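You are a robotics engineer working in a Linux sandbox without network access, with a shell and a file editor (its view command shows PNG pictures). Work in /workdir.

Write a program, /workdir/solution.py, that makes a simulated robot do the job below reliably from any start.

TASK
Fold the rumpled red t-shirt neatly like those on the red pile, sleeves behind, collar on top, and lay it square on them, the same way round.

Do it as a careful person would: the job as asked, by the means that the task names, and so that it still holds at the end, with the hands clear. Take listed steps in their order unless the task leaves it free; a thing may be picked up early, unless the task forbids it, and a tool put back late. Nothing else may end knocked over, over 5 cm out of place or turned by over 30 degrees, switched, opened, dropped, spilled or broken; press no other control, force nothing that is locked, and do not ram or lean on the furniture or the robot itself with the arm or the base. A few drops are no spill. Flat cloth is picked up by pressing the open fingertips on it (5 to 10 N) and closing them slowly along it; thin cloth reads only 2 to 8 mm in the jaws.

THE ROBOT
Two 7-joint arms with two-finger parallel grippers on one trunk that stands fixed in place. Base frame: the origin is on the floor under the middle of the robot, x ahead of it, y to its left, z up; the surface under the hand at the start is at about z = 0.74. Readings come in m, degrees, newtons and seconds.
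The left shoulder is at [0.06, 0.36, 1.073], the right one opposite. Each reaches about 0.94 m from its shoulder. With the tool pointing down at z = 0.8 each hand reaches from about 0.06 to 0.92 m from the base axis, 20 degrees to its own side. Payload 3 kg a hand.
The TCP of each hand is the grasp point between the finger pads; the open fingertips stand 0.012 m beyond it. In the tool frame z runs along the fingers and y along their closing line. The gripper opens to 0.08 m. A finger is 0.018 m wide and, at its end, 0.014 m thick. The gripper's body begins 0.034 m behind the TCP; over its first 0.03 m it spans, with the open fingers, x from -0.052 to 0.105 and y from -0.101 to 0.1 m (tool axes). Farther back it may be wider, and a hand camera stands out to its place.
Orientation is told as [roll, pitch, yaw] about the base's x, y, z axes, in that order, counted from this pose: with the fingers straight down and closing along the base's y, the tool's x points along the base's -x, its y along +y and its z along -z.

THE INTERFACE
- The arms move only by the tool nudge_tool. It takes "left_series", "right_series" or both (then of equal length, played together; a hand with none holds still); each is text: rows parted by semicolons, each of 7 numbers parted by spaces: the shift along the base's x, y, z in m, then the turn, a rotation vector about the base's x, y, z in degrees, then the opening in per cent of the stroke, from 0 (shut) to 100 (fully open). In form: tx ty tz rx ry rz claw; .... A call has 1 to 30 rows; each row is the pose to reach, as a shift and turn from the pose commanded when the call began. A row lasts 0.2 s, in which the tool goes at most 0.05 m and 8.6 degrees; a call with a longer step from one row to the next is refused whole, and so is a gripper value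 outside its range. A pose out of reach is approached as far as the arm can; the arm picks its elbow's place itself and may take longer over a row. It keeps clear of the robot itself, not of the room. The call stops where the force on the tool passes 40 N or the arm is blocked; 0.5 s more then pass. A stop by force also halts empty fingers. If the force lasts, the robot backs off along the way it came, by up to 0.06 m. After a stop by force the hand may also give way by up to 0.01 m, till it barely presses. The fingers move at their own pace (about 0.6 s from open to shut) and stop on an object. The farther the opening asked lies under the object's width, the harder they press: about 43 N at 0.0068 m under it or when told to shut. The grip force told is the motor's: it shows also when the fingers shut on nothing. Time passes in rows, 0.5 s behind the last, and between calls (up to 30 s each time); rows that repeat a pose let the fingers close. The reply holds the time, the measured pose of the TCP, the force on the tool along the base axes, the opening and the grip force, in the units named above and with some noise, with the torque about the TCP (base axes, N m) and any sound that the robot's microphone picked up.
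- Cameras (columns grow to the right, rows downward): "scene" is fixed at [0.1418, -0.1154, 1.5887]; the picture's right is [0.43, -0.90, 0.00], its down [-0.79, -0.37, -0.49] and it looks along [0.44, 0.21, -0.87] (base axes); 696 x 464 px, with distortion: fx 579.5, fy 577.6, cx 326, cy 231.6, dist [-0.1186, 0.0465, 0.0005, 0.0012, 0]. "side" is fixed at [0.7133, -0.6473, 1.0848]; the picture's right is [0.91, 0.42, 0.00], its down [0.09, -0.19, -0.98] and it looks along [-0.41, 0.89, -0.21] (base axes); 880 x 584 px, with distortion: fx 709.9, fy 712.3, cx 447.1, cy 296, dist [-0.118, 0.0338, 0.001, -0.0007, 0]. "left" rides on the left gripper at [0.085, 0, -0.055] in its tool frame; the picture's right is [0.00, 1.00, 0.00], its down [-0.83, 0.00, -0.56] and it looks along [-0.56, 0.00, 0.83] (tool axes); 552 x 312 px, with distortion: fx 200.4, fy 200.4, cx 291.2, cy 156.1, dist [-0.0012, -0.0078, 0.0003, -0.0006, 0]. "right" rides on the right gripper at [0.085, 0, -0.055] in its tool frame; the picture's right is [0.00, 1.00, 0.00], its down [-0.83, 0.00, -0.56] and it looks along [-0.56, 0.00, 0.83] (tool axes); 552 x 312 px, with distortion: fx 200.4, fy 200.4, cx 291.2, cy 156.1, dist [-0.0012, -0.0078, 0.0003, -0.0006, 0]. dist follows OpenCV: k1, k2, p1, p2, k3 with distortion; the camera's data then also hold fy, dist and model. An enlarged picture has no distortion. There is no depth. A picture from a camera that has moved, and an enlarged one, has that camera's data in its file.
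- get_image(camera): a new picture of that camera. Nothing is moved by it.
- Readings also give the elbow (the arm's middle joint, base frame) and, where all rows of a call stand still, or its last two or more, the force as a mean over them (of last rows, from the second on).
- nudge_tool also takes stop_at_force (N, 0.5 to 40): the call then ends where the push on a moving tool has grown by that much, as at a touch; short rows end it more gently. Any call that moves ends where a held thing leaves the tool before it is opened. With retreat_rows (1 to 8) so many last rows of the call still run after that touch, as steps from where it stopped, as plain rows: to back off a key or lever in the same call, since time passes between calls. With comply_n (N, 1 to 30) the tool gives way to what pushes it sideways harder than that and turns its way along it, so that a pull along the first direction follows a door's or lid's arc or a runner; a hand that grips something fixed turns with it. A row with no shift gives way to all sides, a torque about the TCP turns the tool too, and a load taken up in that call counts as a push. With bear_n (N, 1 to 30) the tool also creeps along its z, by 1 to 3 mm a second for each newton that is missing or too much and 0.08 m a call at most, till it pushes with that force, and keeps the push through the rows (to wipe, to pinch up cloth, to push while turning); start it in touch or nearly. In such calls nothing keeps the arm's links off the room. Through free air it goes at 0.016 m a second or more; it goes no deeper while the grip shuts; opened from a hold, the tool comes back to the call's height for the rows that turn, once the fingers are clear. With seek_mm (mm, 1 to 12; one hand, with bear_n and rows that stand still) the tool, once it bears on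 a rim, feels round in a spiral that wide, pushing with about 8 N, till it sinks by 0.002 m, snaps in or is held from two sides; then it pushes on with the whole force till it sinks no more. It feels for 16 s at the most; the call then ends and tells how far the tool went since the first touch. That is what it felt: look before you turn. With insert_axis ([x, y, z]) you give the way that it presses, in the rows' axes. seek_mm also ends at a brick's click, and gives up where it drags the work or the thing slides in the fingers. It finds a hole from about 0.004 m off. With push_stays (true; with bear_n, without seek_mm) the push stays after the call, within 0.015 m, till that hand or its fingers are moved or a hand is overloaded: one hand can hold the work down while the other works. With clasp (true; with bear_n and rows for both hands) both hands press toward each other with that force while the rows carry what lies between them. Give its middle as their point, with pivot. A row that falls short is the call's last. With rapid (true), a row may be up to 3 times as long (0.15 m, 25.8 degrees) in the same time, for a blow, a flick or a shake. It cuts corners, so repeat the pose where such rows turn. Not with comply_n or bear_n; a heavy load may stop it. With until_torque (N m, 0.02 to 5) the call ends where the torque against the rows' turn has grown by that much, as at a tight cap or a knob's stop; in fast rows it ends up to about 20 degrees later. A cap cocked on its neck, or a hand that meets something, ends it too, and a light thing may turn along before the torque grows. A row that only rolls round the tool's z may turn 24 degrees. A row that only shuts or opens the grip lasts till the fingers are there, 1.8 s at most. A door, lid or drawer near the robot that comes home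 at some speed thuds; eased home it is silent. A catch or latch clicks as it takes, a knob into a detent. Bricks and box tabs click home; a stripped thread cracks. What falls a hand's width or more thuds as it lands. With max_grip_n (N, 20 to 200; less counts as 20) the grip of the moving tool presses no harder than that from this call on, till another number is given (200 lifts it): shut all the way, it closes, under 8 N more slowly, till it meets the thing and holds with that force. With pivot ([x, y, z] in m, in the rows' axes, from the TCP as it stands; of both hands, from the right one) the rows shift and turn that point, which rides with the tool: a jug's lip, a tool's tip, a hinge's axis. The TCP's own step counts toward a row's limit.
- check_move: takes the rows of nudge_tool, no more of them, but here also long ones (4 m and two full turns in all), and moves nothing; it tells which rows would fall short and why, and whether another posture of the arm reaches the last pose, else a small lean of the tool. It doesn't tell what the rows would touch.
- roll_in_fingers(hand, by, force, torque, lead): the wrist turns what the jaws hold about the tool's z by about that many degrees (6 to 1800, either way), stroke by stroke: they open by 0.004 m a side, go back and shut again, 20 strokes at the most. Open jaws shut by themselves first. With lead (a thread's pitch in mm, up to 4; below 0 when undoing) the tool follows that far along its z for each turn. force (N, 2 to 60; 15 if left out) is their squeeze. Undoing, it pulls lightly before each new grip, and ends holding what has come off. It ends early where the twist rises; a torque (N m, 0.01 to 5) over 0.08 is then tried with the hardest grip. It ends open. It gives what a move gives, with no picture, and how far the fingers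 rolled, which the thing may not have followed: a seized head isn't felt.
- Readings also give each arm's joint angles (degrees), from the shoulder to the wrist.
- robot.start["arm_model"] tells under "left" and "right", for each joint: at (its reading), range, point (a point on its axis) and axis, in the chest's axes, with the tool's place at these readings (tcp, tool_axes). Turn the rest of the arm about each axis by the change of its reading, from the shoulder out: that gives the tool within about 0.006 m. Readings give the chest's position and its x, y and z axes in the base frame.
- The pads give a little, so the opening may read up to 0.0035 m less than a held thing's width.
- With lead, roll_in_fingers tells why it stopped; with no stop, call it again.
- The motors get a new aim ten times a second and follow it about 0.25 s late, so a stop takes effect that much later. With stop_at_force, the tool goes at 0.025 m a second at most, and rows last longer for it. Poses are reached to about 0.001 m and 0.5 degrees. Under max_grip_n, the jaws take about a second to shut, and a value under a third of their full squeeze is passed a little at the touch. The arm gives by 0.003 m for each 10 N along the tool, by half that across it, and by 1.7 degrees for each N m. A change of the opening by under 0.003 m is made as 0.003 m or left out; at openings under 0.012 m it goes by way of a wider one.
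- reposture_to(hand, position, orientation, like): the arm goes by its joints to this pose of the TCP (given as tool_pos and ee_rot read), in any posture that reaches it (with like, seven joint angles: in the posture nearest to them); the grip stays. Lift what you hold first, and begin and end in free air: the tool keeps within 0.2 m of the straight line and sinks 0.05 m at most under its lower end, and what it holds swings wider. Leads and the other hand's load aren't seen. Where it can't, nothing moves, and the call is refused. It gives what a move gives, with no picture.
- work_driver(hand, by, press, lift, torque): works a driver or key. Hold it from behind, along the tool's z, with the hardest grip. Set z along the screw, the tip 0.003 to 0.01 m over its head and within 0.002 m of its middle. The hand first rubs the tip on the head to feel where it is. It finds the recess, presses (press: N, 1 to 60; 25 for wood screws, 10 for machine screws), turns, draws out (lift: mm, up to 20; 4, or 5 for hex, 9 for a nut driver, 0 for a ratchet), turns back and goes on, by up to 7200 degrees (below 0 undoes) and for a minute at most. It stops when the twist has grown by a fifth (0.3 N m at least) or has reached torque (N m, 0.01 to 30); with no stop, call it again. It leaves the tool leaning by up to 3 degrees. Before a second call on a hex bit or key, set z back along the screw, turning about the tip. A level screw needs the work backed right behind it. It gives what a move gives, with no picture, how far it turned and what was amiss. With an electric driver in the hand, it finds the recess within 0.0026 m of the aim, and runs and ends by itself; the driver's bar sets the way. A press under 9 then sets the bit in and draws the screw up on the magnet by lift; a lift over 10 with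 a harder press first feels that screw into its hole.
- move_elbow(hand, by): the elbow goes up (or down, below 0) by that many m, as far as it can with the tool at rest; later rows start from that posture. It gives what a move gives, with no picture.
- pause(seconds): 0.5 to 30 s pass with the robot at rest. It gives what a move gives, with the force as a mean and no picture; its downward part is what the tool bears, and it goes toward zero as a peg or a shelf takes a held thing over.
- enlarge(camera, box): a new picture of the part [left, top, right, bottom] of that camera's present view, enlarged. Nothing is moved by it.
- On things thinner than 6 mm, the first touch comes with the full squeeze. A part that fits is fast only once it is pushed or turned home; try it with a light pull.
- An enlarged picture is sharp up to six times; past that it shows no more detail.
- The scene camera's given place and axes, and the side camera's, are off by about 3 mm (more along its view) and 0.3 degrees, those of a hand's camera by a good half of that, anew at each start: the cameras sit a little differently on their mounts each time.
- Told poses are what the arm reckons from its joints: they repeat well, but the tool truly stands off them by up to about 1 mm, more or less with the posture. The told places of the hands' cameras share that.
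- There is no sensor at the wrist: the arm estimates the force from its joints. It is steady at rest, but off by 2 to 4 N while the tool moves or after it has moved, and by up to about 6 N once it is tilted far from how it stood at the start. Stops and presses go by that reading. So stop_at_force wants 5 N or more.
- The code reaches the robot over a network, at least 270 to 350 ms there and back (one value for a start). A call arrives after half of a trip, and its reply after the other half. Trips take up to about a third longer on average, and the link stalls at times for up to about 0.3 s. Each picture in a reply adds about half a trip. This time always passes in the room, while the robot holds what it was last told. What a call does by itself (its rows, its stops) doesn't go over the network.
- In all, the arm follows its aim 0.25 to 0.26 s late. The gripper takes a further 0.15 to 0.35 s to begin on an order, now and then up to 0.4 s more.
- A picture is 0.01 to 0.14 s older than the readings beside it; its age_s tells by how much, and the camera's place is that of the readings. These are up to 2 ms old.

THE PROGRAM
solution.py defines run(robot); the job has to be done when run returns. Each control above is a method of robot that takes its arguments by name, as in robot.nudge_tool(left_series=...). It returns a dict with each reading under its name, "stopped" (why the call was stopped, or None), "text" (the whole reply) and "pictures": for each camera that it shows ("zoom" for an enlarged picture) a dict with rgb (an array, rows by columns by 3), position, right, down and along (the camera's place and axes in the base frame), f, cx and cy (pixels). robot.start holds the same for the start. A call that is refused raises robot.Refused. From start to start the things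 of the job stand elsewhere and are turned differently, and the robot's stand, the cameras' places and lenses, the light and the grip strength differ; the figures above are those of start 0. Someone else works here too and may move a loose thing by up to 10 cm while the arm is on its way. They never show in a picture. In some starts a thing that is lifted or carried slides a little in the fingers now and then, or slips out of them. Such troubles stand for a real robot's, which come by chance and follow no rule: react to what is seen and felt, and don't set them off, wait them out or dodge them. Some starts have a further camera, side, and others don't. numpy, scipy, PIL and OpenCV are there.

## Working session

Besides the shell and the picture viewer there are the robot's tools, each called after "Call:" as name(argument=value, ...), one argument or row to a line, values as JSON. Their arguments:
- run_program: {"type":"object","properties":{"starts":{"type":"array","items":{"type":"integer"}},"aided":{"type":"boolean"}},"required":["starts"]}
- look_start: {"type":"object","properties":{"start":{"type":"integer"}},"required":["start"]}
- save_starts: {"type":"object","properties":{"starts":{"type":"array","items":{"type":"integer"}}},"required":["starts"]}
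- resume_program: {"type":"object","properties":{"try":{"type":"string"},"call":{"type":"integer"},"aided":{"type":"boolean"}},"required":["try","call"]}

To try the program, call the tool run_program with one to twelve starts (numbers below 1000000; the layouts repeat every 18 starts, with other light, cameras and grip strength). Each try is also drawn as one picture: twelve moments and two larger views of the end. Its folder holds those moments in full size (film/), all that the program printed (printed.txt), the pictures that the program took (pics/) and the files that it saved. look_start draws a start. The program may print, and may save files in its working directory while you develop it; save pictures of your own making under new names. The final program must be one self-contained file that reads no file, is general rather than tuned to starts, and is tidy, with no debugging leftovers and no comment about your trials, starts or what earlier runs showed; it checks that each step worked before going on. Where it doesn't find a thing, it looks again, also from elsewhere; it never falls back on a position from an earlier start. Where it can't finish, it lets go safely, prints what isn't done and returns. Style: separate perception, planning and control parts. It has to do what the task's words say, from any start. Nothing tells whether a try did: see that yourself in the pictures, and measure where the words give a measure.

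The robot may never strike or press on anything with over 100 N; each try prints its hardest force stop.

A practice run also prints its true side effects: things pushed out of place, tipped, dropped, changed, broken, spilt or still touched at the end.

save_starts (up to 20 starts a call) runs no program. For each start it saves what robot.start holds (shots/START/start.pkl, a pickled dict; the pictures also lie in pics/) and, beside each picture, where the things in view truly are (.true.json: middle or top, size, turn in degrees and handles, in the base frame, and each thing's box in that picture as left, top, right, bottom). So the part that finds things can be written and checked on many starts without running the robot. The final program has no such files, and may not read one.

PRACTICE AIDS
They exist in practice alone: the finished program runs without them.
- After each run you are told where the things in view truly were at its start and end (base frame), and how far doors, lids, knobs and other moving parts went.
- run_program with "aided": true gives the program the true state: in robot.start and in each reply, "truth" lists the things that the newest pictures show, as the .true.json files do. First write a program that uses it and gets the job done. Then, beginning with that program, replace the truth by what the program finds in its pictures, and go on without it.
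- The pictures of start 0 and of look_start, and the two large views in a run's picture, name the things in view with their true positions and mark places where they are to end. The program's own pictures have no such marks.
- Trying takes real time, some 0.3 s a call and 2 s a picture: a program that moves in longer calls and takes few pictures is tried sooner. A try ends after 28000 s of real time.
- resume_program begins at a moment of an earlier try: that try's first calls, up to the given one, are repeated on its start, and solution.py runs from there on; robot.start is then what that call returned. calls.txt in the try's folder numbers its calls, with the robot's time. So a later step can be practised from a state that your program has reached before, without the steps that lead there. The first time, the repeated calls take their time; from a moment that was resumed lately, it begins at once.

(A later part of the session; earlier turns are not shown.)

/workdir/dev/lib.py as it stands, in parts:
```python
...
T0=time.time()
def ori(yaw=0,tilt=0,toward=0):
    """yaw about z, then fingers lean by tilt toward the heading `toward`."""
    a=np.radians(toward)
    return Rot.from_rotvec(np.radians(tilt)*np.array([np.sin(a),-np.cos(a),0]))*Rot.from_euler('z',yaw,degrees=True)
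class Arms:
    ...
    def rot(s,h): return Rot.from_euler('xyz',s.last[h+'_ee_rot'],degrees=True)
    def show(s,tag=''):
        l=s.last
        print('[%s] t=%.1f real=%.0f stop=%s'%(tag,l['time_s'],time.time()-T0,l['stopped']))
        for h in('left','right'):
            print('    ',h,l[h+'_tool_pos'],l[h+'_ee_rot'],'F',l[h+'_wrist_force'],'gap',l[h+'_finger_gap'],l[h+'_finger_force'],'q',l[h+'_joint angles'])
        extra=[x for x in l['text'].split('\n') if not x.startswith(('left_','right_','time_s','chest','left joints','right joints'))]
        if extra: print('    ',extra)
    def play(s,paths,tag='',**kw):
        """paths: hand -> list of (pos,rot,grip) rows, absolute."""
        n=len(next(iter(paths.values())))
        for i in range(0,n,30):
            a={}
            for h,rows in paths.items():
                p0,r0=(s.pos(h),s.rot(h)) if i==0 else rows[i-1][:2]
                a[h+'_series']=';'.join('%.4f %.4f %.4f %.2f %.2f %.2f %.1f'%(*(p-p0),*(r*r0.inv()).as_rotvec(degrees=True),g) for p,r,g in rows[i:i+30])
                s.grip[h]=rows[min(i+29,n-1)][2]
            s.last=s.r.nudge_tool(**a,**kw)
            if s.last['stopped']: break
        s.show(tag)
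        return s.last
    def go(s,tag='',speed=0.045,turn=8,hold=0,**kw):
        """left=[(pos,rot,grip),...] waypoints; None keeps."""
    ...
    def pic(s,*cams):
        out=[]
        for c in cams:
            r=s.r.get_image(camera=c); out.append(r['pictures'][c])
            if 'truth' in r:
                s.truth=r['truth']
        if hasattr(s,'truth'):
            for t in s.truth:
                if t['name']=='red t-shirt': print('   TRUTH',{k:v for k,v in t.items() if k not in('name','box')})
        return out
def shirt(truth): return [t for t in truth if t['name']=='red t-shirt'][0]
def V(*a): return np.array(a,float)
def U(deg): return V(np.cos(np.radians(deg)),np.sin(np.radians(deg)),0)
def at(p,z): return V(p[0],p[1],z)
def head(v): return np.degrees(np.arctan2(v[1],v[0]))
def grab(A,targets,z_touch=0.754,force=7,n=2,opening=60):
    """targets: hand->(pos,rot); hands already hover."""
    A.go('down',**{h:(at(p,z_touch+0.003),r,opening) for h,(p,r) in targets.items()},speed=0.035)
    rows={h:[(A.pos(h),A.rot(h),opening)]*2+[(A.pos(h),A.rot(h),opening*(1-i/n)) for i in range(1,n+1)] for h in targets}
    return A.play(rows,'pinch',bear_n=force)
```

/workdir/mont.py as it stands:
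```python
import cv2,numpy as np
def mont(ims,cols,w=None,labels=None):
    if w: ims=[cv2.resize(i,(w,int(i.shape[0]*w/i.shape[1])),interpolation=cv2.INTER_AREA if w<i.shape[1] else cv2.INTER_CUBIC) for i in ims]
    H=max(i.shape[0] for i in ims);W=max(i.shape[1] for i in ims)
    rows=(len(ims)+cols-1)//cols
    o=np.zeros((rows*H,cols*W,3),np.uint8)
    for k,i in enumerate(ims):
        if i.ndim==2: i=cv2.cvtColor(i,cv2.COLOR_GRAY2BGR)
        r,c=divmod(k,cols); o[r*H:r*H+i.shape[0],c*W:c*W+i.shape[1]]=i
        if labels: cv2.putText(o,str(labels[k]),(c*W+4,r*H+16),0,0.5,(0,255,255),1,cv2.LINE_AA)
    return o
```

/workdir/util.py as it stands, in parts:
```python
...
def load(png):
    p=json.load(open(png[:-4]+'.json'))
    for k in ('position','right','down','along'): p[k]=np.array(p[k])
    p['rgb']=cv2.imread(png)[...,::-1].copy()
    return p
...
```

Call:
run_program(
  starts=[5,0,1],
  aided=true,
)

```text
start 5: the program ran to its end; ended at 31 s after 15 calls; force stops 0; side effects: dyed tee is still touched; picture: runs/004_start5/film.png
truly, at the start (base frame, m): red t-shirt middle [0.579, 0.05, 0.756], its own corners (two of the hem, then the upper outer ends) [[0.513, -0.01, 0.742], [0.697, -0.051, 0.752], [0.663, 0.048, 0.749], [0.585, 0.162, 0.741]], the middle of its top edge [0.669, 0.019, 0.747], 36% lying open; folded red t-shirt middle [0.489, 0.354, 0.77], turned -112.0 degrees; folded red t-shirt middle [0.492, 0.356, 0.75], turned -115.0 degrees; red clamp bar middle [0.522, -0.447, 0.758], turned 0.0 degrees; bar rest middle [0.522, -0.475, 0.746], turned -90.0 degrees; cork strip middle [0.522, -0.503, 0.755], turned 0.0 degrees
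truly, at the end (base frame, m): red t-shirt middle [0.544, -0.141, 1.077], its own corners (two of the hem, then the upper outer ends) [[0.554, -0.212, 1.197], [0.547, 0.044, 1.216], [0.474, -0.079, 0.976], [0.589, -0.228, 0.958]], the middle of its top edge [0.527, -0.139, 0.89], 17% lying open
': [[0.432, -0.066, 0.749], [0.613, -0.189, 0.742], [0.695, -0.068, 0.75], [0.453, 0.021, 0.749]], 'top_z': 0.805, 'own_corners': [[0.538, -0.174, 0.77], [0.69, -0.078, 0.749], [0.6, -0.017, 0.75], [0.462, 0.005, 0.741]], 'lies_open': 0.34, 'neck': [0.625, -0.032, 0.749]}
[overB] t=16.7 real=126 stop=None
     left [0.6718, -0.0754, 0.8505] [-0.1, 0.0, -160.2] F [-1.6, -0.1, -1.1] gap 0.048 0.0 q [23.7, 53.1, 17.0, 72.1, -16.2, 57.2, -117.1]
     right [0.5484, -0.1661, 0.7963] [13.9, -14.2, 43.2] F [-0.2, 1.3, -1.3] gap 0.0045 25.0 q [-32.3, 37.7, 44.6, 134.4, -22.4, 15.5, -18.3]
   TRUTH {'centre': [0.541, -0.083, 0.757], 'corners': [[0.432, -0.066, 0.749], [0.613, -0.189, 0.742], [0.695, -0.068, 0.75], [0.453, 0.021, 0.749]], 'top_z': 0.805, 'own_corners': [[0.538, -0.173, 0.77], [0.69, -0.078, 0.749], [0.6, -0.017, 0.75], [0.462, 0.005, 0.741]], 'lies_open': 0.34, 'neck': [0.625, -0.032, 0.749]}
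[down] t=19.4 real=145 stop=None
     left [0.6725, -0.0768, 0.7567] [-0.1, 0.2, -159.7] F [0.1, 1.3, 0.4] gap 0.048 0.1 q [25.2, 63.3, 15.3, 67.8, -18.0, 51.1, -116.0]
     right [0.5484, -0.1662, 0.7963] [13.9, -14.2, 43.2] F [-0.2, 1.7, -1.2] gap 0.0045 24.7 q [-32.3, 37.7, 44.6, 134.4, -22.4, 15.5, -18.3]
[pinch] t=25.6 real=185 stop=None
     left [0.6735, -0.0781, 0.7545] [0.3, 0.1, -159.7] F [-2.5, 1.6, 7.2] gap 0.0039 9.4 q [25.1, 63.9, 15.5, 67.3, -17.9, 50.8, -116.1]
     right [0.5483, -0.1662, 0.7964] [13.9, -14.2, 43.2] F [-0.2, 1.8, -1.2] gap 0.0045 25.3 q [-32.3, 37.7, 44.6, 134.4, -22.4, 15.5, -18.3]
   TRUTH {'centre': [0.543, -0.083, 0.757], 'corners': [[0.432, -0.066, 0.749], [0.632, -0.179, 0.742], [0.69, -0.073, 0.747], [0.453, 0.021, 0.749]], 'top_z': 0.805, 'own_corners': [[0.538, -0.173, 0.77], [0.68, -0.076, 0.755], [0.603, -0.02, 0.748], [0.462, 0.005, 0.741]], 'lies_open': 0.33, 'neck': [0.625, -0.034, 0.745]}
[lift] t=29.6 real=220 stop=None
     left [0.5464, 0.0354, 1.2163] [-0.2, -0.6, -90.6] F [0.9, -12.5, 0.1] gap 0.0039 9.7 q [20.2, 4.4, 13.9, 91.9, -0.4, 83.7, -56.4]
     right [0.5481, -0.1956, 1.22] [-0.2, 0.1, 90.3] F [-0.4, 13.5, 0.2] gap 0.0042 24.8 q [-85.3, 23.5, 116.9, 105.5, -21.1, 85.8, -55.1]
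   TRUTH {'centre': [0.544, -0.141, 1.077], 'corners': [[0.463, -0.076, 0.987], [0.549, -0.273, 0.961], [0.587, -0.239, 0.964], [0.547, 0.052, 1.22]], 'top_z': 1.226, 'own_corners': [[0.554, -0.212, 1.197], [0.547, 0.044, 1.216], [0.473, -0.077, 0.977], [0.586, -0.225, 0.958]], 'lies_open': 0.17, 'neck': [0.525, -0.139, 0.89]}

start 0: the program ran to its end; ended at 37 s after 15 calls; force stops 0; side effects: dyed tee is still touched; picture: runs/004_start0/film.png
truly, at the start (base frame, m): red t-shirt middle [0.508, -0.002, 0.756], its own corners (two of the hem, then the upper outer ends) [[0.432, -0.047, 0.742], [0.603, -0.126, 0.752], [0.59, -0.022, 0.749], [0.538, 0.106, 0.741]], the middle of its top edge [0.59, -0.051, 0.747], 36% lying open; folded red t-shirt middle [0.606, 0.269, 0.77], turned -88.0 degrees; folded red t-shirt middle [0.612, 0.274, 0.75], turned -90.0 degrees; red clamp bar middle [0.522, -0.497, 0.758], turned 0.0 degrees; bar rest middle [0.522, -0.525, 0.746], turned -90.0 degrees
truly, at the end (base frame, m): red t-shirt middle [0.54, -0.149, 1.081], its own corners (two of the hem, then the upper outer ends) [[0.549, -0.206, 1.198], [0.547, 0.045, 1.215], [0.484, -0.076, 0.971], [0.578, -0.262, 0.962]], the middle of its top edge [0.541, -0.143, 0.899], 16% lying open
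, -0.091, 0.748], [0.459, -0.233, 0.765], [0.614, -0.129, 0.746], [0.456, -0.011, 0.752]], 'top_z': 0.811, 'own_corners': [[0.456, -0.207, 0.771], [0.607, -0.138, 0.746], [0.528, -0.065, 0.75], [0.395, -0.023, 0.741]], 'lies_open': 0.33, 'neck': [0.551, -0.083, 0.749]}
[overB] t=21.3 real=160 stop=None
     left [0.5903, -0.1327, 0.8508] [-0.3, 0.3, -172.3] F [-2.8, 0.8, 0.6] gap 0.0481 0.0 q [33.5, 46.8, 12.2, 82.4, -11.8, 52.1, -123.0]
     right [0.4664, -0.2067, 0.7973] [14.5, -14.1, 42.9] F [0.5, 3.3, 0.1] gap 0.0046 42.1 q [-50.4, 35.6, 52.7, 149.0, -41.3, 11.4, -7.1]
   TRUTH {'centre': [0.462, -0.122, 0.759], 'corners': [[0.355, -0.091, 0.748], [0.459, -0.233, 0.765], [0.613, -0.129, 0.746], [0.456, -0.011, 0.752]], 'top_z': 0.811, 'own_corners': [[0.456, -0.207, 0.771], [0.607, -0.138, 0.747], [0.528, -0.065, 0.75], [0.395, -0.023, 0.741]], 'lies_open': 0.33, 'neck': [0.551, -0.083, 0.749]}
[down] t=23.4 real=178 stop=None
     left [0.5897, -0.1324, 0.7579] [-0.1, -0.1, -172.2] F [-1.6, 2.6, 1.2] gap 0.0481 0.0 q [33.9, 56.8, 11.5, 79.3, -13.5, 45.4, -122.4]
     right [0.4663, -0.2067, 0.7973] [14.5, -14.1, 42.9] F [0.7, 2.9, 0.3] gap 0.0046 42.9 q [-50.4, 35.6, 52.7, 149.0, -41.3, 11.4, -7.1]
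[pinch] t=30.6 real=228 stop=None
     left [0.5903, -0.1328, 0.7547] [0.0, -0.2, -172.3] F [-2.0, 2.1, 7.0] gap 0.0044 5.1 q [33.9, 57.3, 11.5, 78.8, -13.6, 45.3, -122.5]
     right [0.4663, -0.2067, 0.7973] [14.5, -14.1, 42.9] F [0.8, 2.9, 0.2] gap 0.0046 42.1 q [-50.4, 35.6, 52.7, 149.0, -41.3, 11.4, -7.1]
   TRUTH {'centre': [0.463, -0.122, 0.759], 'corners': [[0.355, -0.091, 0.748], [0.471, -0.233, 0.759], [0.604, -0.13, 0.744], [0.388, -0.006, 0.749]], 'top_z': 0.807, 'own_corners': [[0.456, -0.207, 0.771], [0.601, -0.133, 0.751], [0.53, -0.068, 0.748], [0.395, -0.023, 0.741]], 'lies_open': 0.31, 'neck': [0.551, -0.087, 0.745]}
[lift] t=34.8 real=261 stop=None
     left [0.547, 0.0333, 1.2174] [0.2, -0.5, -90.4] F [-3.3, -18.6, 0.0] gap 0.0029 42.5 q [29.0, 4.3, 5.0, 91.7, 0.0, 83.6, -56.4]
     right [0.5484, -0.1935, 1.221] [-0.3, -0.6, 90.6] F [0.4, 19.5, -1.9] gap 0.0044 42.4 q [-76.7, 31.9, 114.0, 104.9, -28.7, 88.8, -49.3]
   TRUTH {'centre': [0.539, -0.149, 1.081], 'corners': [[0.546, 0.046, 1.207], [0.5, -0.261, 0.961], [0.586, -0.268, 0.967], [0.547, 0.045, 1.215]], 'top_z': 1.228, 'own_corners': [[0.549, -0.206, 1.198], [0.547, 0.045, 1.215], [0.482, -0.08, 0.971], [0.574, -0.262, 0.961]], 'lies_open': 0.16, 'neck': [0.538, -0.142, 0.899]}

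start 1: the program ran to its end; ended at 32 s after 15 calls; force stops 0; side effects: dyed tee is still touched; picture: runs/004_start1/film.png
truly, at the start (base frame, m): red t-shirt middle [0.604, 0.049, 0.756], its own corners (two of the hem, then the upper outer ends) [[0.549, -0.022, 0.742], [0.738, -0.031, 0.752], [0.688, 0.061, 0.749], [0.591, 0.16, 0.741]], the middle of its top edge [0.698, 0.033, 0.747], 36% lying open; folded red t-shirt middle [0.585, 0.383, 0.77], turned -72.0 degrees; red clamp bar middle [0.522, -0.447, 0.758], turned 0.0 degrees; folded red t-shirt middle [0.588, 0.394, 0.75], turned -74.0 degrees; bar rest middle [0.522, -0.475, 0.746], turned -90.0 degrees; cork strip middle [0.522, -0.503, 0.755], turned 0.0 degrees
truly, at the end (base frame, m): red t-shirt middle [0.545, -0.137, 1.074], its own corners (two of the hem, then the upper outer ends) [[0.557, -0.212, 1.2], [0.548, 0.034, 1.215], [0.481, -0.065, 0.975], [0.596, -0.208, 0.957]], the middle of its top edge [0.511, -0.138, 0.891], 17% lying open
64, -0.08, 0.749], [0.579, -0.21, 0.778], [0.725, -0.073, 0.743], [0.549, 0.015, 0.753]], 'top_z': 0.804, 'own_corners': [[0.576, -0.188, 0.773], [0.72, -0.084, 0.745], [0.63, -0.024, 0.75], [0.491, -0.008, 0.741]], 'lies_open': 0.33, 'neck': [0.656, -0.037, 0.749]}
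[overB] t=19.9 real=149 stop=None
     left [0.7019, -0.086, 0.8509] [-0.2, -0.2, -150.2] F [0.7, -0.6, 0.8] gap 0.0481 0.1 q [27.5, 61.0, 13.1, 56.5, -12.7, 64.0, -110.6]
     right [0.5855, -0.1752, 0.7974] [14.1, -13.6, 43.1] F [-0.8, 2.2, -0.4] gap 0.0044 22.7 q [-28.0, 38.3, 41.0, 127.8, -13.6, 19.8, -26.2]
   TRUTH {'centre': [0.574, -0.092, 0.758], 'corners': [[0.464, -0.08, 0.749], [0.579, -0.211, 0.778], [0.725, -0.073, 0.743], [0.549, 0.015, 0.753]], 'top_z': 0.804, 'own_corners': [[0.576, -0.188, 0.773], [0.72, -0.084, 0.745], [0.63, -0.024, 0.75], [0.491, -0.008, 0.741]], 'lies_open': 0.33, 'neck': [0.656, -0.037, 0.749]}
[down] t=22.1 real=164 stop=None
     left [0.7024, -0.0841, 0.7561] [0.0, 0.1, -150.0] F [-0.3, -0.7, 2.7] gap 0.0481 0.1 q [28.2, 71.1, 12.2, 52.2, -13.8, 57.8, -110.3]
     right [0.5858, -0.1755, 0.7972] [14.1, -13.6, 43.1] F [-1.3, 2.5, -1.1] gap 0.0044 23.3 q [-28.0, 38.3, 41.0, 127.8, -13.5, 19.8, -26.2]
[pinch] t=26.1 real=195 stop=None
     left [0.7023, -0.0839, 0.7551] [0.0, 0.2, -150.1] F [-2.3, 0.8, 6.4] gap 0.0037 23.7 q [28.2, 71.2, 12.2, 52.1, -13.9, 57.8, -110.4]
     right [0.5857, -0.1755, 0.7973] [14.1, -13.6, 43.1] F [-1.2, 2.2, -1.0] gap 0.0044 23.4 q [-28.0, 38.3, 41.0, 127.8, -13.5, 19.8, -26.2]
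   TRUTH {'centre': [0.582, -0.094, 0.758], 'corners': [[0.471, -0.075, 0.749], [0.59, -0.208, 0.777], [0.717, -0.077, 0.741], [0.495, 0.012, 0.749]], 'top_z': 0.804, 'own_corners': [[0.576, -0.188, 0.773], [0.702, -0.085, 0.754], [0.646, -0.035, 0.749], [0.504, -0.004, 0.741]], 'lies_open': 0.31, 'neck': [0.67, -0.052, 0.746]}
[lift] t=30.0 real=228 stop=None
     left [0.5484, 0.0338, 1.2155] [-0.1, -0.8, -90.2] F [0.6, -14.3, -1.4] gap 0.0037 23.2 q [22.6, 4.5, 11.5, 91.8, -0.2, 83.3, -56.2]
     right [0.5476, -0.193, 1.219] [0.4, -0.5, 90.5] F [2.9, 16.2, -1.4] gap 0.0041 23.1 q [-51.8, -19.3, 60.3, 105.5, 17.3, 84.9, -85.1]
   TRUTH {'centre': [0.545, -0.137, 1.074], 'corners': [[0.476, -0.053, 0.986], [0.541, -0.26, 0.954], [0.611, -0.211, 0.972], [0.549, 0.049, 1.201]], 'top_z': 1.226, 'own_corners': [[0.557, -0.212, 1.2], [0.548, 0.034, 1.215], [0.483, -0.06, 0.975], [0.597, -0.215, 0.957]], 'lies_open': 0.17, 'neck': [0.51, -0.137, 0.891]}
```

```bash
cd /workdir; ls runs; cat runs/004*/printed.txt | cut -c1-260
```

```text
002_start5
003_start5
004_start0
004_start1
004_start5
var 2 -12.196384831674864
[over] t=3.8 real=4 stop=None
     left [0.5499, 0.3301, 0.9996] [0.3, 0.0, -89.9] F [-1.7, -0.6, 2.4] gap 0.0481 0.2 q [11.9, -4.6, -8.4, 135.3, -0.9, 49.0, -85.8]
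     right [0.4474, -0.056, 0.8397] [-0.1, 0.1, -57.3] F [-0.3, 1.7, 0.3] gap 0.0475 0.1 q [20.3, 16.0, 16.6, 138.7, -10.0, 26.4, 102.5]
[down] t=5.5 real=17 stop=None
     left [0.5499, 0.33, 0.9997] [0.3, 0.0, -89.9] F [-1.8, -0.7, 1.4] gap 0.0481 0.0 q [11.9, -4.6, -8.4, 135.3, -0.9, 49.0, -85.8]
     right [0.4484, -0.0556, 0.7595] [0.5, 0.0, -57.2] F [-1.3, 1.3, 8.2] gap 0.0473 0.0 q [30.8, 28.1, 5.6, 136.3, -10.1, 15.5, 102.7]
[pinch] t=13.2 real=88 stop=None
     left [0.5498, 0.3298, 0.9997] [0.3, 0.0, -89.9] F [-1.7, -0.6, 1.7] gap 0.0481 0.0 q [11.9, -4.6, -8.4, 135.3, -0.9, 49.0, -85.8]
     right [0.4483, -0.0561, 0.759] [0.3, 0.1, -57.2] F [1.6, 0.3, 7.0] gap 0.0063 12.2 q [30.6, 28.2, 5.8, 136.2, -9.8, 15.5, 102.4]
   TRUTH {'centre': [0.501, -0.007, 0.753], 'corners': [[0.461, 0.097, 0.742], [0.454, -0.134, 0.742], [0.595, -0.131, 0.742], [0.545, 0.119, 0.749]], 'top_z': 0.792, 'own_corners': [[0.438, -0.045, 0.741], [0.59, -0.134, 0.75], [0.582, -0.029, 0.749], [0.536,
[aside] t=17.5 real=126 stop=None
     left [0.55, 0.3299, 0.9995] [0.3, -0.1, -89.9] F [-1.0, -1.2, 1.4] gap 0.0481 0.0 q [11.9, -4.6, -8.4, 135.3, -0.9, 49.0, -85.8]
     right [0.4664, -0.2063, 0.7972] [14.4, -14.0, 43.0] F [1.5, 4.0, -0.4] gap 0.0046 43.0 q [-50.2, 35.5, 52.7, 149.0, -41.4, 11.5, -7.0]
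   TRUTH {'centre': [0.461, -0.122, 0.759], 'corners': [[0.355, -0.091, 0.748], [0.459, -0.233, 0.765], [0.614, -0.129, 0.746], [0.456, -0.011, 0.752]], 'top_z': 0.811, 'own_corners': [[0.456, -0.207, 0.771], [0.607, -0.138, 0.746], [0.528, -0.065, 0.75], [0.3
[overB] t=21.3 real=160 stop=None
     left [0.5903, -0.1327, 0.8508] [-0.3, 0.3, -172.3] F [-2.8, 0.8, 0.6] gap 0.0481 0.0 q [33.5, 46.8, 12.2, 82.4, -11.8, 52.1, -123.0]
     right [0.4664, -0.2067, 0.7973] [14.5, -14.1, 42.9] F [0.5, 3.3, 0.1] gap 0.0046 42.1 q [-50.4, 35.6, 52.7, 149.0, -41.3, 11.4, -7.1]
   TRUTH {'centre': [0.462, -0.122, 0.759], 'corners': [[0.355, -0.091, 0.748], [0.459, -0.233, 0.765], [0.613, -0.129, 0.746], [0.456, -0.011, 0.752]], 'top_z': 0.811, 'own_corners': [[0.456, -0.207, 0.771], [0.607, -0.138, 0.747], [0.528, -0.065, 0.75], [0.3
[down] t=23.4 real=178 stop=None
     left [0.5897, -0.1324, 0.7579] [-0.1, -0.1, -172.2] F [-1.6, 2.6, 1.2] gap 0.0481 0.0 q [33.9, 56.8, 11.5, 79.3, -13.5, 45.4, -122.4]
     right [0.4663, -0.2067, 0.7973] [14.5, -14.1, 42.9] F [0.7, 2.9, 0.3] gap 0.0046 42.9 q [-50.4, 35.6, 52.7, 149.0, -41.3, 11.4, -7.1]
[pinch] t=30.6 real=228 stop=None
     left [0.5903, -0.1328, 0.7547] [0.0, -0.2, -172.3] F [-2.0, 2.1, 7.0] gap 0.0044 5.1 q [33.9, 57.3, 11.5, 78.8, -13.6, 45.3, -122.5]
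     right [0.4663, -0.2067, 0.7973] [14.5, -14.1, 42.9] F [0.8, 2.9, 0.2] gap 0.0046 42.1 q [-50.4, 35.6, 52.7, 149.0, -41.3, 11.4, -7.1]
   TRUTH {'centre': [0.463, -0.122, 0.759], 'corners': [[0.355, -0.091, 0.748], [0.471, -0.233, 0.759], [0.604, -0.13, 0.744], [0.388, -0.006, 0.749]], 'top_z': 0.807, 'own_corners': [[0.456, -0.207, 0.771], [0.601, -0.133, 0.751], [0.53, -0.068, 0.748], [0.39
[lift] t=34.8 real=261 stop=None
     left [0.547, 0.0333, 1.2174] [0.2, -0.5, -90.4] F [-3.3, -18.6, 0.0] gap 0.0029 42.5 q [29.0, 4.3, 5.0, 91.7, 0.0, 83.6, -56.4]
     right [0.5484, -0.1935, 1.221] [-0.3, -0.6, 90.6] F [0.4, 19.5, -1.9] gap 0.0044 42.4 q [-76.7, 31.9, 114.0, 104.9, -28.7, 88.8, -49.3]
   TRUTH {'centre': [0.539, -0.149, 1.081], 'corners': [[0.546, 0.046, 1.207], [0.5, -0.261, 0.961], [0.586, -0.268, 0.967], [0.547, 0.045, 1.215]], 'top_z': 1.228, 'own_corners': [[0.549, -0.206, 1.198], [0.547, 0.045, 1.215], [0.482, -0.08, 0.971], [0.574, -
var 3 9.873689006093732
[over] t=3.2 real=4 stop=None
     left [0.5497, 0.3293, 1.0] [0.1, 0.1, -90.3] F [1.7, -0.1, 0.6] gap 0.0481 0.1 q [6.0, -4.5, -2.4, 135.2, -0.3, 49.3, -86.4]
     right [0.566, -0.0252, 0.8405] [-0.3, -0.1, -35.3] F [0.6, -0.8, -1.8] gap 0.0481 0.2 q [28.7, 29.3, 4.9, 114.5, -4.3, 36.6, 71.7]
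[down] t=4.6 real=14 stop=None
     left [0.5497, 0.3294, 1.0] [0.1, 0.1, -90.0] F [3.1, 0.1, 0.6] gap 0.0481 0.1 q [5.9, -4.5, -2.3, 135.1, -0.4, 49.3, -86.2]
     right [0.568, -0.0238, 0.7597] [0.8, 0.0, -35.2] F [-0.1, -0.3, 7.3] gap 0.0476 0.1 q [29.3, 39.5, 4.0, 112.3, -4.9, 27.6, 71.8]
[pinch] t=12.6 real=93 stop=None
     left [0.5499, 0.3296, 0.9998] [0.0, 0.1, -90.0] F [3.1, 0.7, 0.4] gap 0.0481 0.0 q [5.9, -4.4, -2.3, 135.1, -0.3, 49.3, -86.2]
     right [0.5685, -0.0238, 0.76] [0.6, -0.2, -34.9] F [2.5, 2.3, 7.5] gap 0.006 7.1 q [29.4, 39.5, 3.8, 112.2, -5.1, 27.7, 71.7]
   TRUTH {'centre': [0.598, 0.038, 0.753], 'corners': [[0.522, 0.121, 0.742], [0.599, -0.094, 0.742], [0.73, -0.041, 0.742], [0.592, 0.172, 0.749]], 'top_z': 0.795, 'own_corners': [[0.551, -0.016, 0.743], [0.726, -0.047, 0.75], [0.681, 0.048, 0.75], [0.589, 0.
[aside] t=16.4 real=122 stop=None
     left [0.5501, 0.3301, 0.9997] [0.0, 0.1, -90.0] F [2.3, 0.1, 0.1] gap 0.0481 0.0 q [5.9, -4.4, -2.3, 135.1, -0.4, 49.3, -86.2]
     right [0.5851, -0.175, 0.798] [14.2, -13.7, 43.2] F [0.2, 1.5, 0.2] gap 0.0044 23.3 q [-28.2, 38.2, 41.2, 128.0, -13.5, 19.7, -26.4]
   TRUTH {'centre': [0.574, -0.092, 0.758], 'corners': [[0.464, -0.08, 0.749], [0.579, -0.21, 0.778], [0.725, -0.073, 0.743], [0.549, 0.015, 0.753]], 'top_z': 0.804, 'own_corners': [[0.576, -0.188, 0.773], [0.72, -0.084, 0.745], [0.63, -0.024, 0.75], [0.491, -
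[overB] t=19.9 real=149 stop=None
     left [0.7019, -0.086, 0.8509] [-0.2, -0.2, -150.2] F [0.7, -0.6, 0.8] gap 0.0481 0.1 q [27.5, 61.0, 13.1, 56.5, -12.7, 64.0, -110.6]
     right [0.5855, -0.1752, 0.7974] [14.1, -13.6, 43.1] F [-0.8, 2.2, -0.4] gap 0.0044 22.7 q [-28.0, 38.3, 41.0, 127.8, -13.6, 19.8, -26.2]
   TRUTH {'centre': [0.574, -0.092, 0.758], 'corners': [[0.464, -0.08, 0.749], [0.579, -0.211, 0.778], [0.725, -0.073, 0.743], [0.549, 0.015, 0.753]], 'top_z': 0.804, 'own_corners': [[0.576, -0.188, 0.773], [0.72, -0.084, 0.745], [0.63, -0.024, 0.75], [0.491, 
[down] t=22.1 real=164 stop=None
     left [0.7024, -0.0841, 0.7561] [0.0, 0.1, -150.0] F [-0.3, -0.7, 2.7] gap 0.0481 0.1 q [28.2, 71.1, 12.2, 52.2, -13.8, 57.8, -110.3]
     right [0.5858, -0.1755, 0.7972] [14.1, -13.6, 43.1] F [-1.3, 2.5, -1.1] gap 0.0044 23.3 q [-28.0, 38.3, 41.0, 127.8, -13.5, 19.8, -26.2]
[pinch] t=26.1 real=195 stop=None
     left [0.7023, -0.0839, 0.7551] [0.0, 0.2, -150.1] F [-2.3, 0.8, 6.4] gap 0.0037 23.7 q [28.2, 71.2, 12.2, 52.1, -13.9, 57.8, -110.4]
     right [0.5857, -0.1755, 0.7973] [14.1, -13.6, 43.1] F [-1.2, 2.2, -1.0] gap 0.0044 23.4 q [-28.0, 38.3, 41.0, 127.8, -13.5, 19.8, -26.2]
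   TRUTH {'centre': [0.582, -0.094, 0.758], 'corners': [[0.471, -0.075, 0.749], [0.59, -0.208, 0.777], [0.717, -0.077, 0.741], [0.495, 0.012, 0.749]], 'top_z': 0.804, 'own_corners': [[0.576, -0.188, 0.773], [0.702, -0.085, 0.754], [0.646, -0.035, 0.749], [0.50
[lift] t=30.0 real=228 stop=None
     left [0.5484, 0.0338, 1.2155] [-0.1, -0.8, -90.2] F [0.6, -14.3, -1.4] gap 0.0037 23.2 q [22.6, 4.5, 11.5, 91.8, -0.2, 83.3, -56.2]
     right [0.5476, -0.193, 1.219] [0.4, -0.5, 90.5] F [2.9, 16.2, -1.4] gap 0.0041 23.1 q [-51.8, -19.3, 60.3, 105.5, 17.3, 84.9, -85.1]
   TRUTH {'centre': [0.545, -0.137, 1.074], 'corners': [[0.476, -0.053, 0.986], [0.541, -0.26, 0.954], [0.611, -0.211, 0.972], [0.549, 0.049, 1.201]], 'top_z': 1.226, 'own_corners': [[0.557, -0.212, 1.2], [0.548, 0.034, 1.215], [0.483, -0.06, 0.975], [0.597, -
var 1 0.03822579304043394
[over] t=3.1 real=3 stop=None
     left [0.551, 0.3297, 0.9999] [0.2, -0.1, -90.1] F [-1.0, 1.5, 0.2] gap 0.048 0.1 q [2.1, -4.4, 1.4, 135.1, 0.3, 49.1, -86.8]
     right [0.5302, -0.0155, 0.8405] [-0.2, -0.1, -45.3] F [0.1, -1.0, 1.5] gap 0.048 0.1 q [29.2, 26.3, 7.0, 120.0, -5.7, 34.3, 85.4]
[down] t=4.5 real=13 stop=None
     left [0.5505, 0.3298, 1.0004] [0.2, -0.1, -89.9] F [0.2, 1.2, -0.8] gap 0.048 0.1 q [2.0, -4.5, 1.5, 135.1, 0.3, 49.2, -86.6]
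     right [0.5304, -0.0151, 0.7593] [0.8, 0.1, -44.6] F [-0.9, -1.7, 9.2] gap 0.0477 0.0 q [30.3, 36.8, 5.3, 118.1, -7.2, 24.6, 85.7]
[pinch] t=8.8 real=61 stop=None
     left [0.5505, 0.3299, 1.0002] [0.1, -0.1, -89.9] F [-0.9, 0.6, 1.0] gap 0.048 0.1 q [2.0, -4.5, 1.5, 135.1, 0.3, 49.2, -86.6]
     right [0.5312, -0.0146, 0.7592] [0.8, 0.0, -44.6] F [0.4, 0.8, 7.9] gap 0.0048 25.7 q [30.4, 36.9, 5.2, 118.0, -7.2, 24.7, 85.7]
   TRUTH {'centre': [0.571, 0.041, 0.753], 'corners': [[0.511, 0.135, 0.742], [0.548, -0.09, 0.742], [0.687, -0.06, 0.742], [0.589, 0.174, 0.749]], 'top_z': 0.795, 'own_corners': [[0.517, -0.004, 0.741], [0.681, -0.065, 0.749], [0.654, 0.036, 0.75], [0.583, 0.
[aside] t=12.6 real=97 stop=None
     left [0.5507, 0.3299, 1.0001] [0.1, -0.1, -89.9] F [-0.6, 0.5, -0.7] gap 0.048 0.0 q [2.0, -4.5, 1.5, 135.1, 0.3, 49.2, -86.6]
     right [0.5483, -0.1662, 0.7963] [13.9, -14.3, 43.4] F [-0.7, 0.7, 1.0] gap 0.0045 24.9 q [-32.5, 37.7, 44.8, 134.4, -22.4, 15.5, -18.5]
   TRUTH {'centre': [0.541, -0.083, 0.757], 'corners': [[0.432, -0.066, 0.749], [0.613, -0.189, 0.742], [0.695, -0.068, 0.75], [0.453, 0.021, 0.749]], 'top_z': 0.805, 'own_corners': [[0.538, -0.174, 0.77], [0.69, -0.078, 0.749], [0.6, -0.017, 0.75], [0.462, 0.
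[overB] t=16.7 real=126 stop=None
     left [0.6718, -0.0754, 0.8505] [-0.1, 0.0, -160.2] F [-1.6, -0.1, -1.1] gap 0.048 0.0 q [23.7, 53.1, 17.0, 72.1, -16.2, 57.2, -117.1]
     right [0.5484, -0.1661, 0.7963] [13.9, -14.2, 43.2] F [-0.2, 1.3, -1.3] gap 0.0045 25.0 q [-32.3, 37.7, 44.6, 134.4, -22.4, 15.5, -18.3]
   TRUTH {'centre': [0.541, -0.083, 0.757], 'corners': [[0.432, -0.066, 0.749], [0.613, -0.189, 0.742], [0.695, -0.068, 0.75], [0.453, 0.021, 0.749]], 'top_z': 0.805, 'own_corners': [[0.538, -0.173, 0.77], [0.69, -0.078, 0.749], [0.6, -0.017, 0.75], [0.462, 0.
[down] t=19.4 real=145 stop=None
     left [0.6725, -0.0768, 0.7567] [-0.1, 0.2, -159.7] F [0.1, 1.3, 0.4] gap 0.048 0.1 q [25.2, 63.3, 15.3, 67.8, -18.0, 51.1, -116.0]
     right [0.5484, -0.1662, 0.7963] [13.9, -14.2, 43.2] F [-0.2, 1.7, -1.2] gap 0.0045 24.7 q [-32.3, 37.7, 44.6, 134.4, -22.4, 15.5, -18.3]
[pinch] t=25.6 real=185 stop=None
     left [0.6735, -0.0781, 0.7545] [0.3, 0.1, -159.7] F [-2.5, 1.6, 7.2] gap 0.0039 9.4 q [25.1, 63.9, 15.5, 67.3, -17.9, 50.8, -116.1]
     right [0.5483, -0.1662, 0.7964] [13.9, -14.2, 43.2] F [-0.2, 1.8, -1.2] gap 0.0045 25.3 q [-32.3, 37.7, 44.6, 134.4, -22.4, 15.5, -18.3]
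   TRUTH {'centre': [0.543, -0.083, 0.757], 'corners': [[0.432, -0.066, 0.749], [0.632, -0.179, 0.742], [0.69, -0.073, 0.747], [0.453, 0.021, 0.749]], 'top_z': 0.805, 'own_corners': [[0.538, -0.173, 0.77], [0.68, -0.076, 0.755], [0.603, -0.02, 0.748], [0.462, 
[lift] t=29.6 real=220 stop=None
     left [0.5464, 0.0354, 1.2163] [-0.2, -0.6, -90.6] F [0.9, -12.5, 0.1] gap 0.0039 9.7 q [20.2, 4.4, 13.9, 91.9, -0.4, 83.7, -56.4]
     right [0.5481, -0.1956, 1.22] [-0.2, 0.1, 90.3] F [-0.4, 13.5, 0.2] gap 0.0042 24.8 q [-85.3, 23.5, 116.9, 105.5, -21.1, 85.8, -55.1]
   TRUTH {'centre': [0.544, -0.141, 1.077], 'corners': [[0.463, -0.076, 0.987], [0.549, -0.273, 0.961], [0.587, -0.239, 0.964], [0.547, 0.052, 1.22]], 'top_z': 1.226, 'own_corners': [[0.554, -0.212, 1.197], [0.547, 0.044, 1.216], [0.473, -0.077, 0.977], [0.586
```

```bash
cd /workdir; cat > pics.py <<'E'
import sys,glob,os
from mont import *
# usage: pics.py run[_startN] cols w [filter...]
runs=sorted(glob.glob('runs/'+(sys.argv[1] if '_' in sys.argv[1] else '%03d_*'%int(sys.argv[1]))))
cols=int(sys.argv[2]) if len(sys.argv)>2 else 3
w=int(sys.argv[3]) if len(sys.argv)>3 else 620
F=[]
for run in runs:
    f=[x for x in sorted(glob.glob(run+'/pics/*.png')) if not os.path.basename(x).startswith('000')]
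    for k in sys.argv[4:]:
        if ':' in k:
            a,b=k.split(':'); f=f[int(a) if a else None:int(b) if b else None]
        else: f=[x for x in f if any(q in os.path.basename(x) for q in k.split(','))]
    F+=f
cv2.imwrite('view/a.png',mont([cv2.imread(x) for x in F],cols,w,[x.split('/')[1]+' '+os.path.basename(x) for x in F]))
print(len(F))
E
python3 pics.py 4 3 560 -3:
```

```text
9
```

View /workdir/view/a.png

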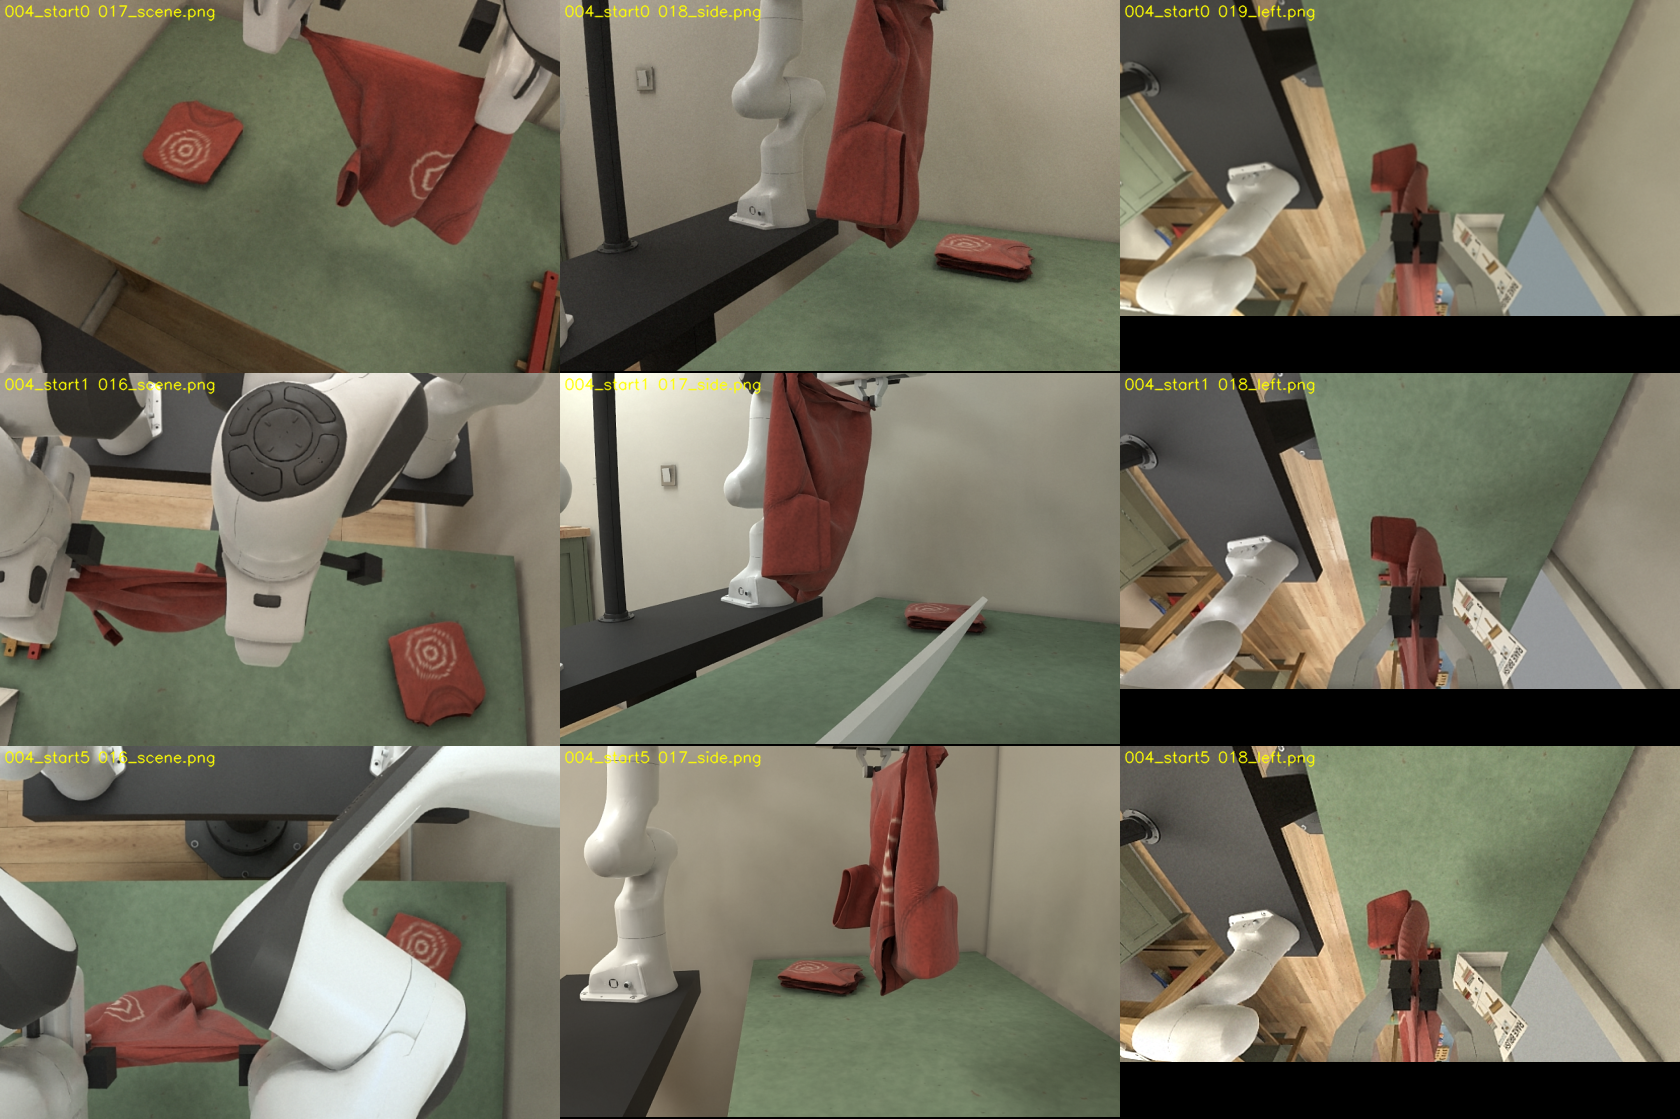

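```bash
cd /workdir; python3 -c "
from util import *
ims=[]
for r in ['004_start5','004_start0']:
    f=sorted(glob.glob(f'runs/{r}/pics/*.png'))[4:]
    ims+=[cv2.imread(x) for x in f[:3]]
cv2.imwrite('view/a.png',mont(ims,3,600))"
```

```text
(no output)
```

View /workdir/view/a.png

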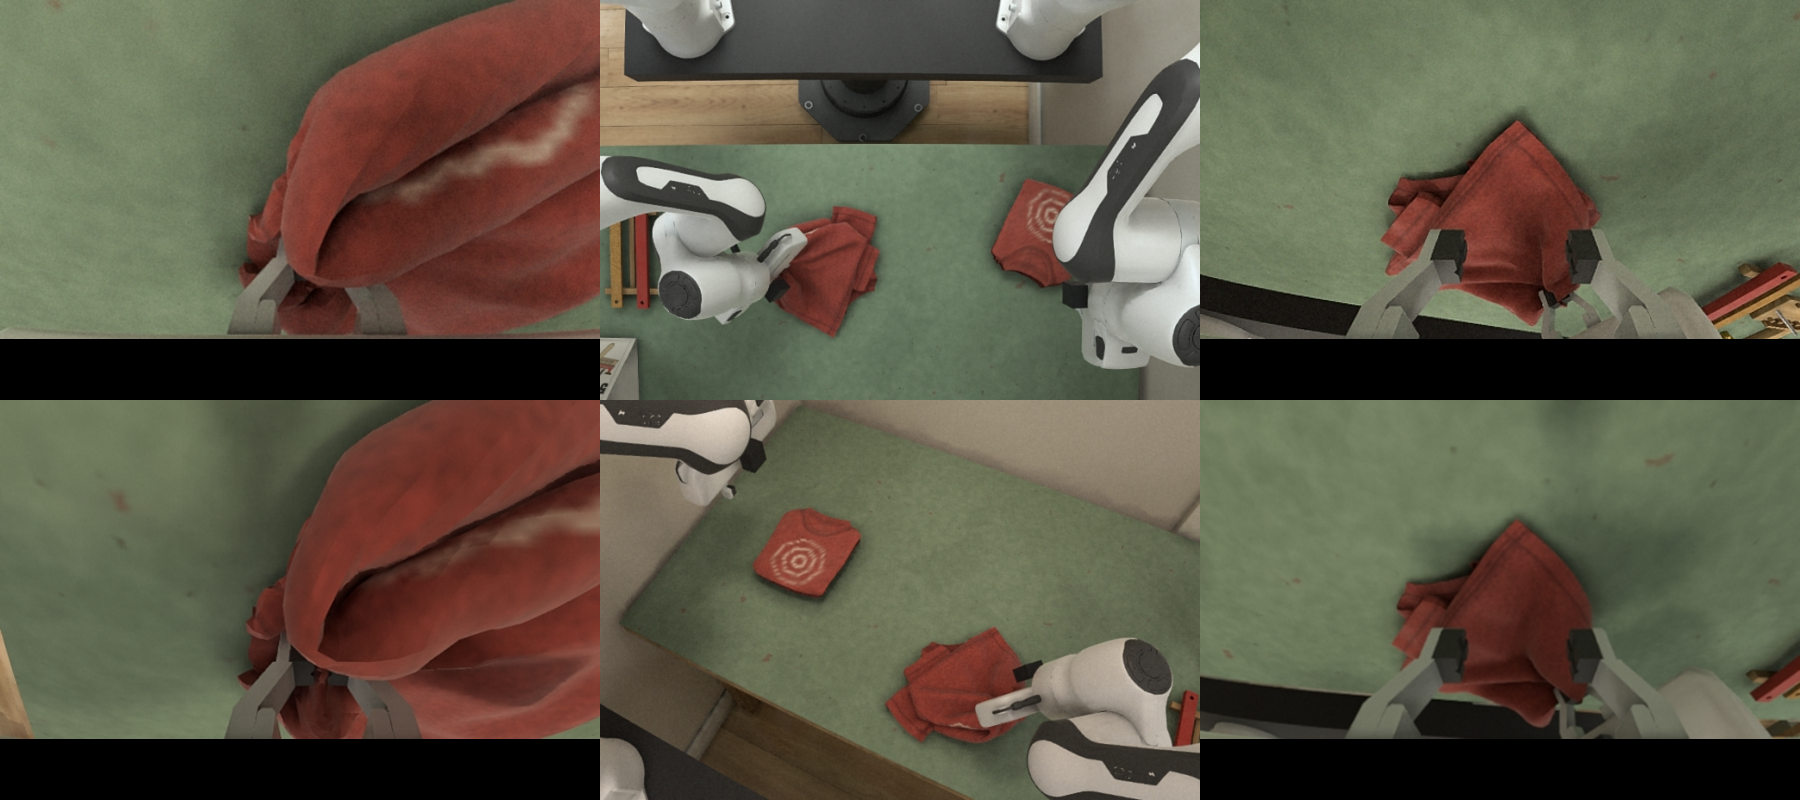

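```bash
cd /workdir; python3 - <<'E'
import pickle,re
fp={s:tuple(pickle.load(open(f'shots/{s}/start.pkl','rb'))['pictures']['scene']['position'].round(2).tolist()) for s in range(18)}
s=open('dev/lib.py').read()
a=s.index("    def show("); b=s.index("    def play(")
s=s[:a]+'''    def show(s,tag=''):
        l=s.last
        f=lambda v,n=3:' '.join('%.*f'%(n,x) for x in v)
        log('[%s] t=%.1f real=%.0f %s'%(tag,l['time_s'],time.time()-T0,l['stopped'] or ''))
        for h in('left','right'):
            log('   ',h[0],f(l[h+'_tool_pos']),'|',f(l[h+'_ee_rot'],0),'| F',f(l[h+'_wrist_force'],0),'| gap %.1f %.0fN'%(l[h+'_finger_gap']*1e3,l[h+'_finger_force']),'| el',f(l[h+'_elbow'],2),'| q',f(l[h+'_joint angles'],0))
        extra=[x for x in l['text'].split('\\n') if not x.startswith(('left_','right_','time_s','chest','left joints','right joints','stopped in'))]
        if extra: log('    ',extra)
'''+s[b:]
s=s.replace("print('   TRUTH',{k:v for k,v in t.items() if k not in('name','box')})","log('   TRUTH',t.get('own_corners'),'neck',t.get('neck'),t.get('lies_open'),'top',t.get('top_z'))")
s+='''
def log(*a):
    with open('log.txt','a') as f: print(*a,file=f)
FP=%r
def which(robot):
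    p=robot.start['pictures']['scene']['position']
    return min(FP,key=lambda k:np.linalg.norm(p-FP[k]))
'''%fp
open('dev/lib.py','w').write(s)
E
cat > dev/e3.py <<'E'
def run(robot):
    A=Arms(robot); k=which(robot)
    t=shirt(robot.start['truth'])
    a,b=np.array(t['own_corners'][:2])
    rot=head(b-a)+12.6
    hd,dist,z={5:(20,0.28,0.84),0:(50,0.27,0.86),2:(50,0.25,0.93),14:(80,0.27,0.88),10:(0,0.30,0.80),13:(30,0.22,0.98)}[k]
    pb=b+0.018*U(200+rot)+0.008*U(110+rot); rb=ori(-160+rot)
    A.go('overB',left=[(at(pb,0.85),rb,60)],right=[((0.42,-0.33,1.0),ori(0),60)])
    grab(A,{'left':(pb,rb)},n=1)
    p=at(a+dist*U(hd+rot),z)
    A.go('pull',left=[(at(pb,0.80),),(p,ori(hd+rot-180))],speed=0.04)
    A.pic('scene')
    t=shirt(A.truth); a,b=np.array(t['own_corners'][:2])
    d=head(b-a)
    A.go('lookA',right=[(at(a+V(-0.03,-0.03,0),0.92),ori(45),60)])
    A.pic('right','side')
E
cat dev/lib.py dev/e3.py > solution.py
```

```text
(no output)
```

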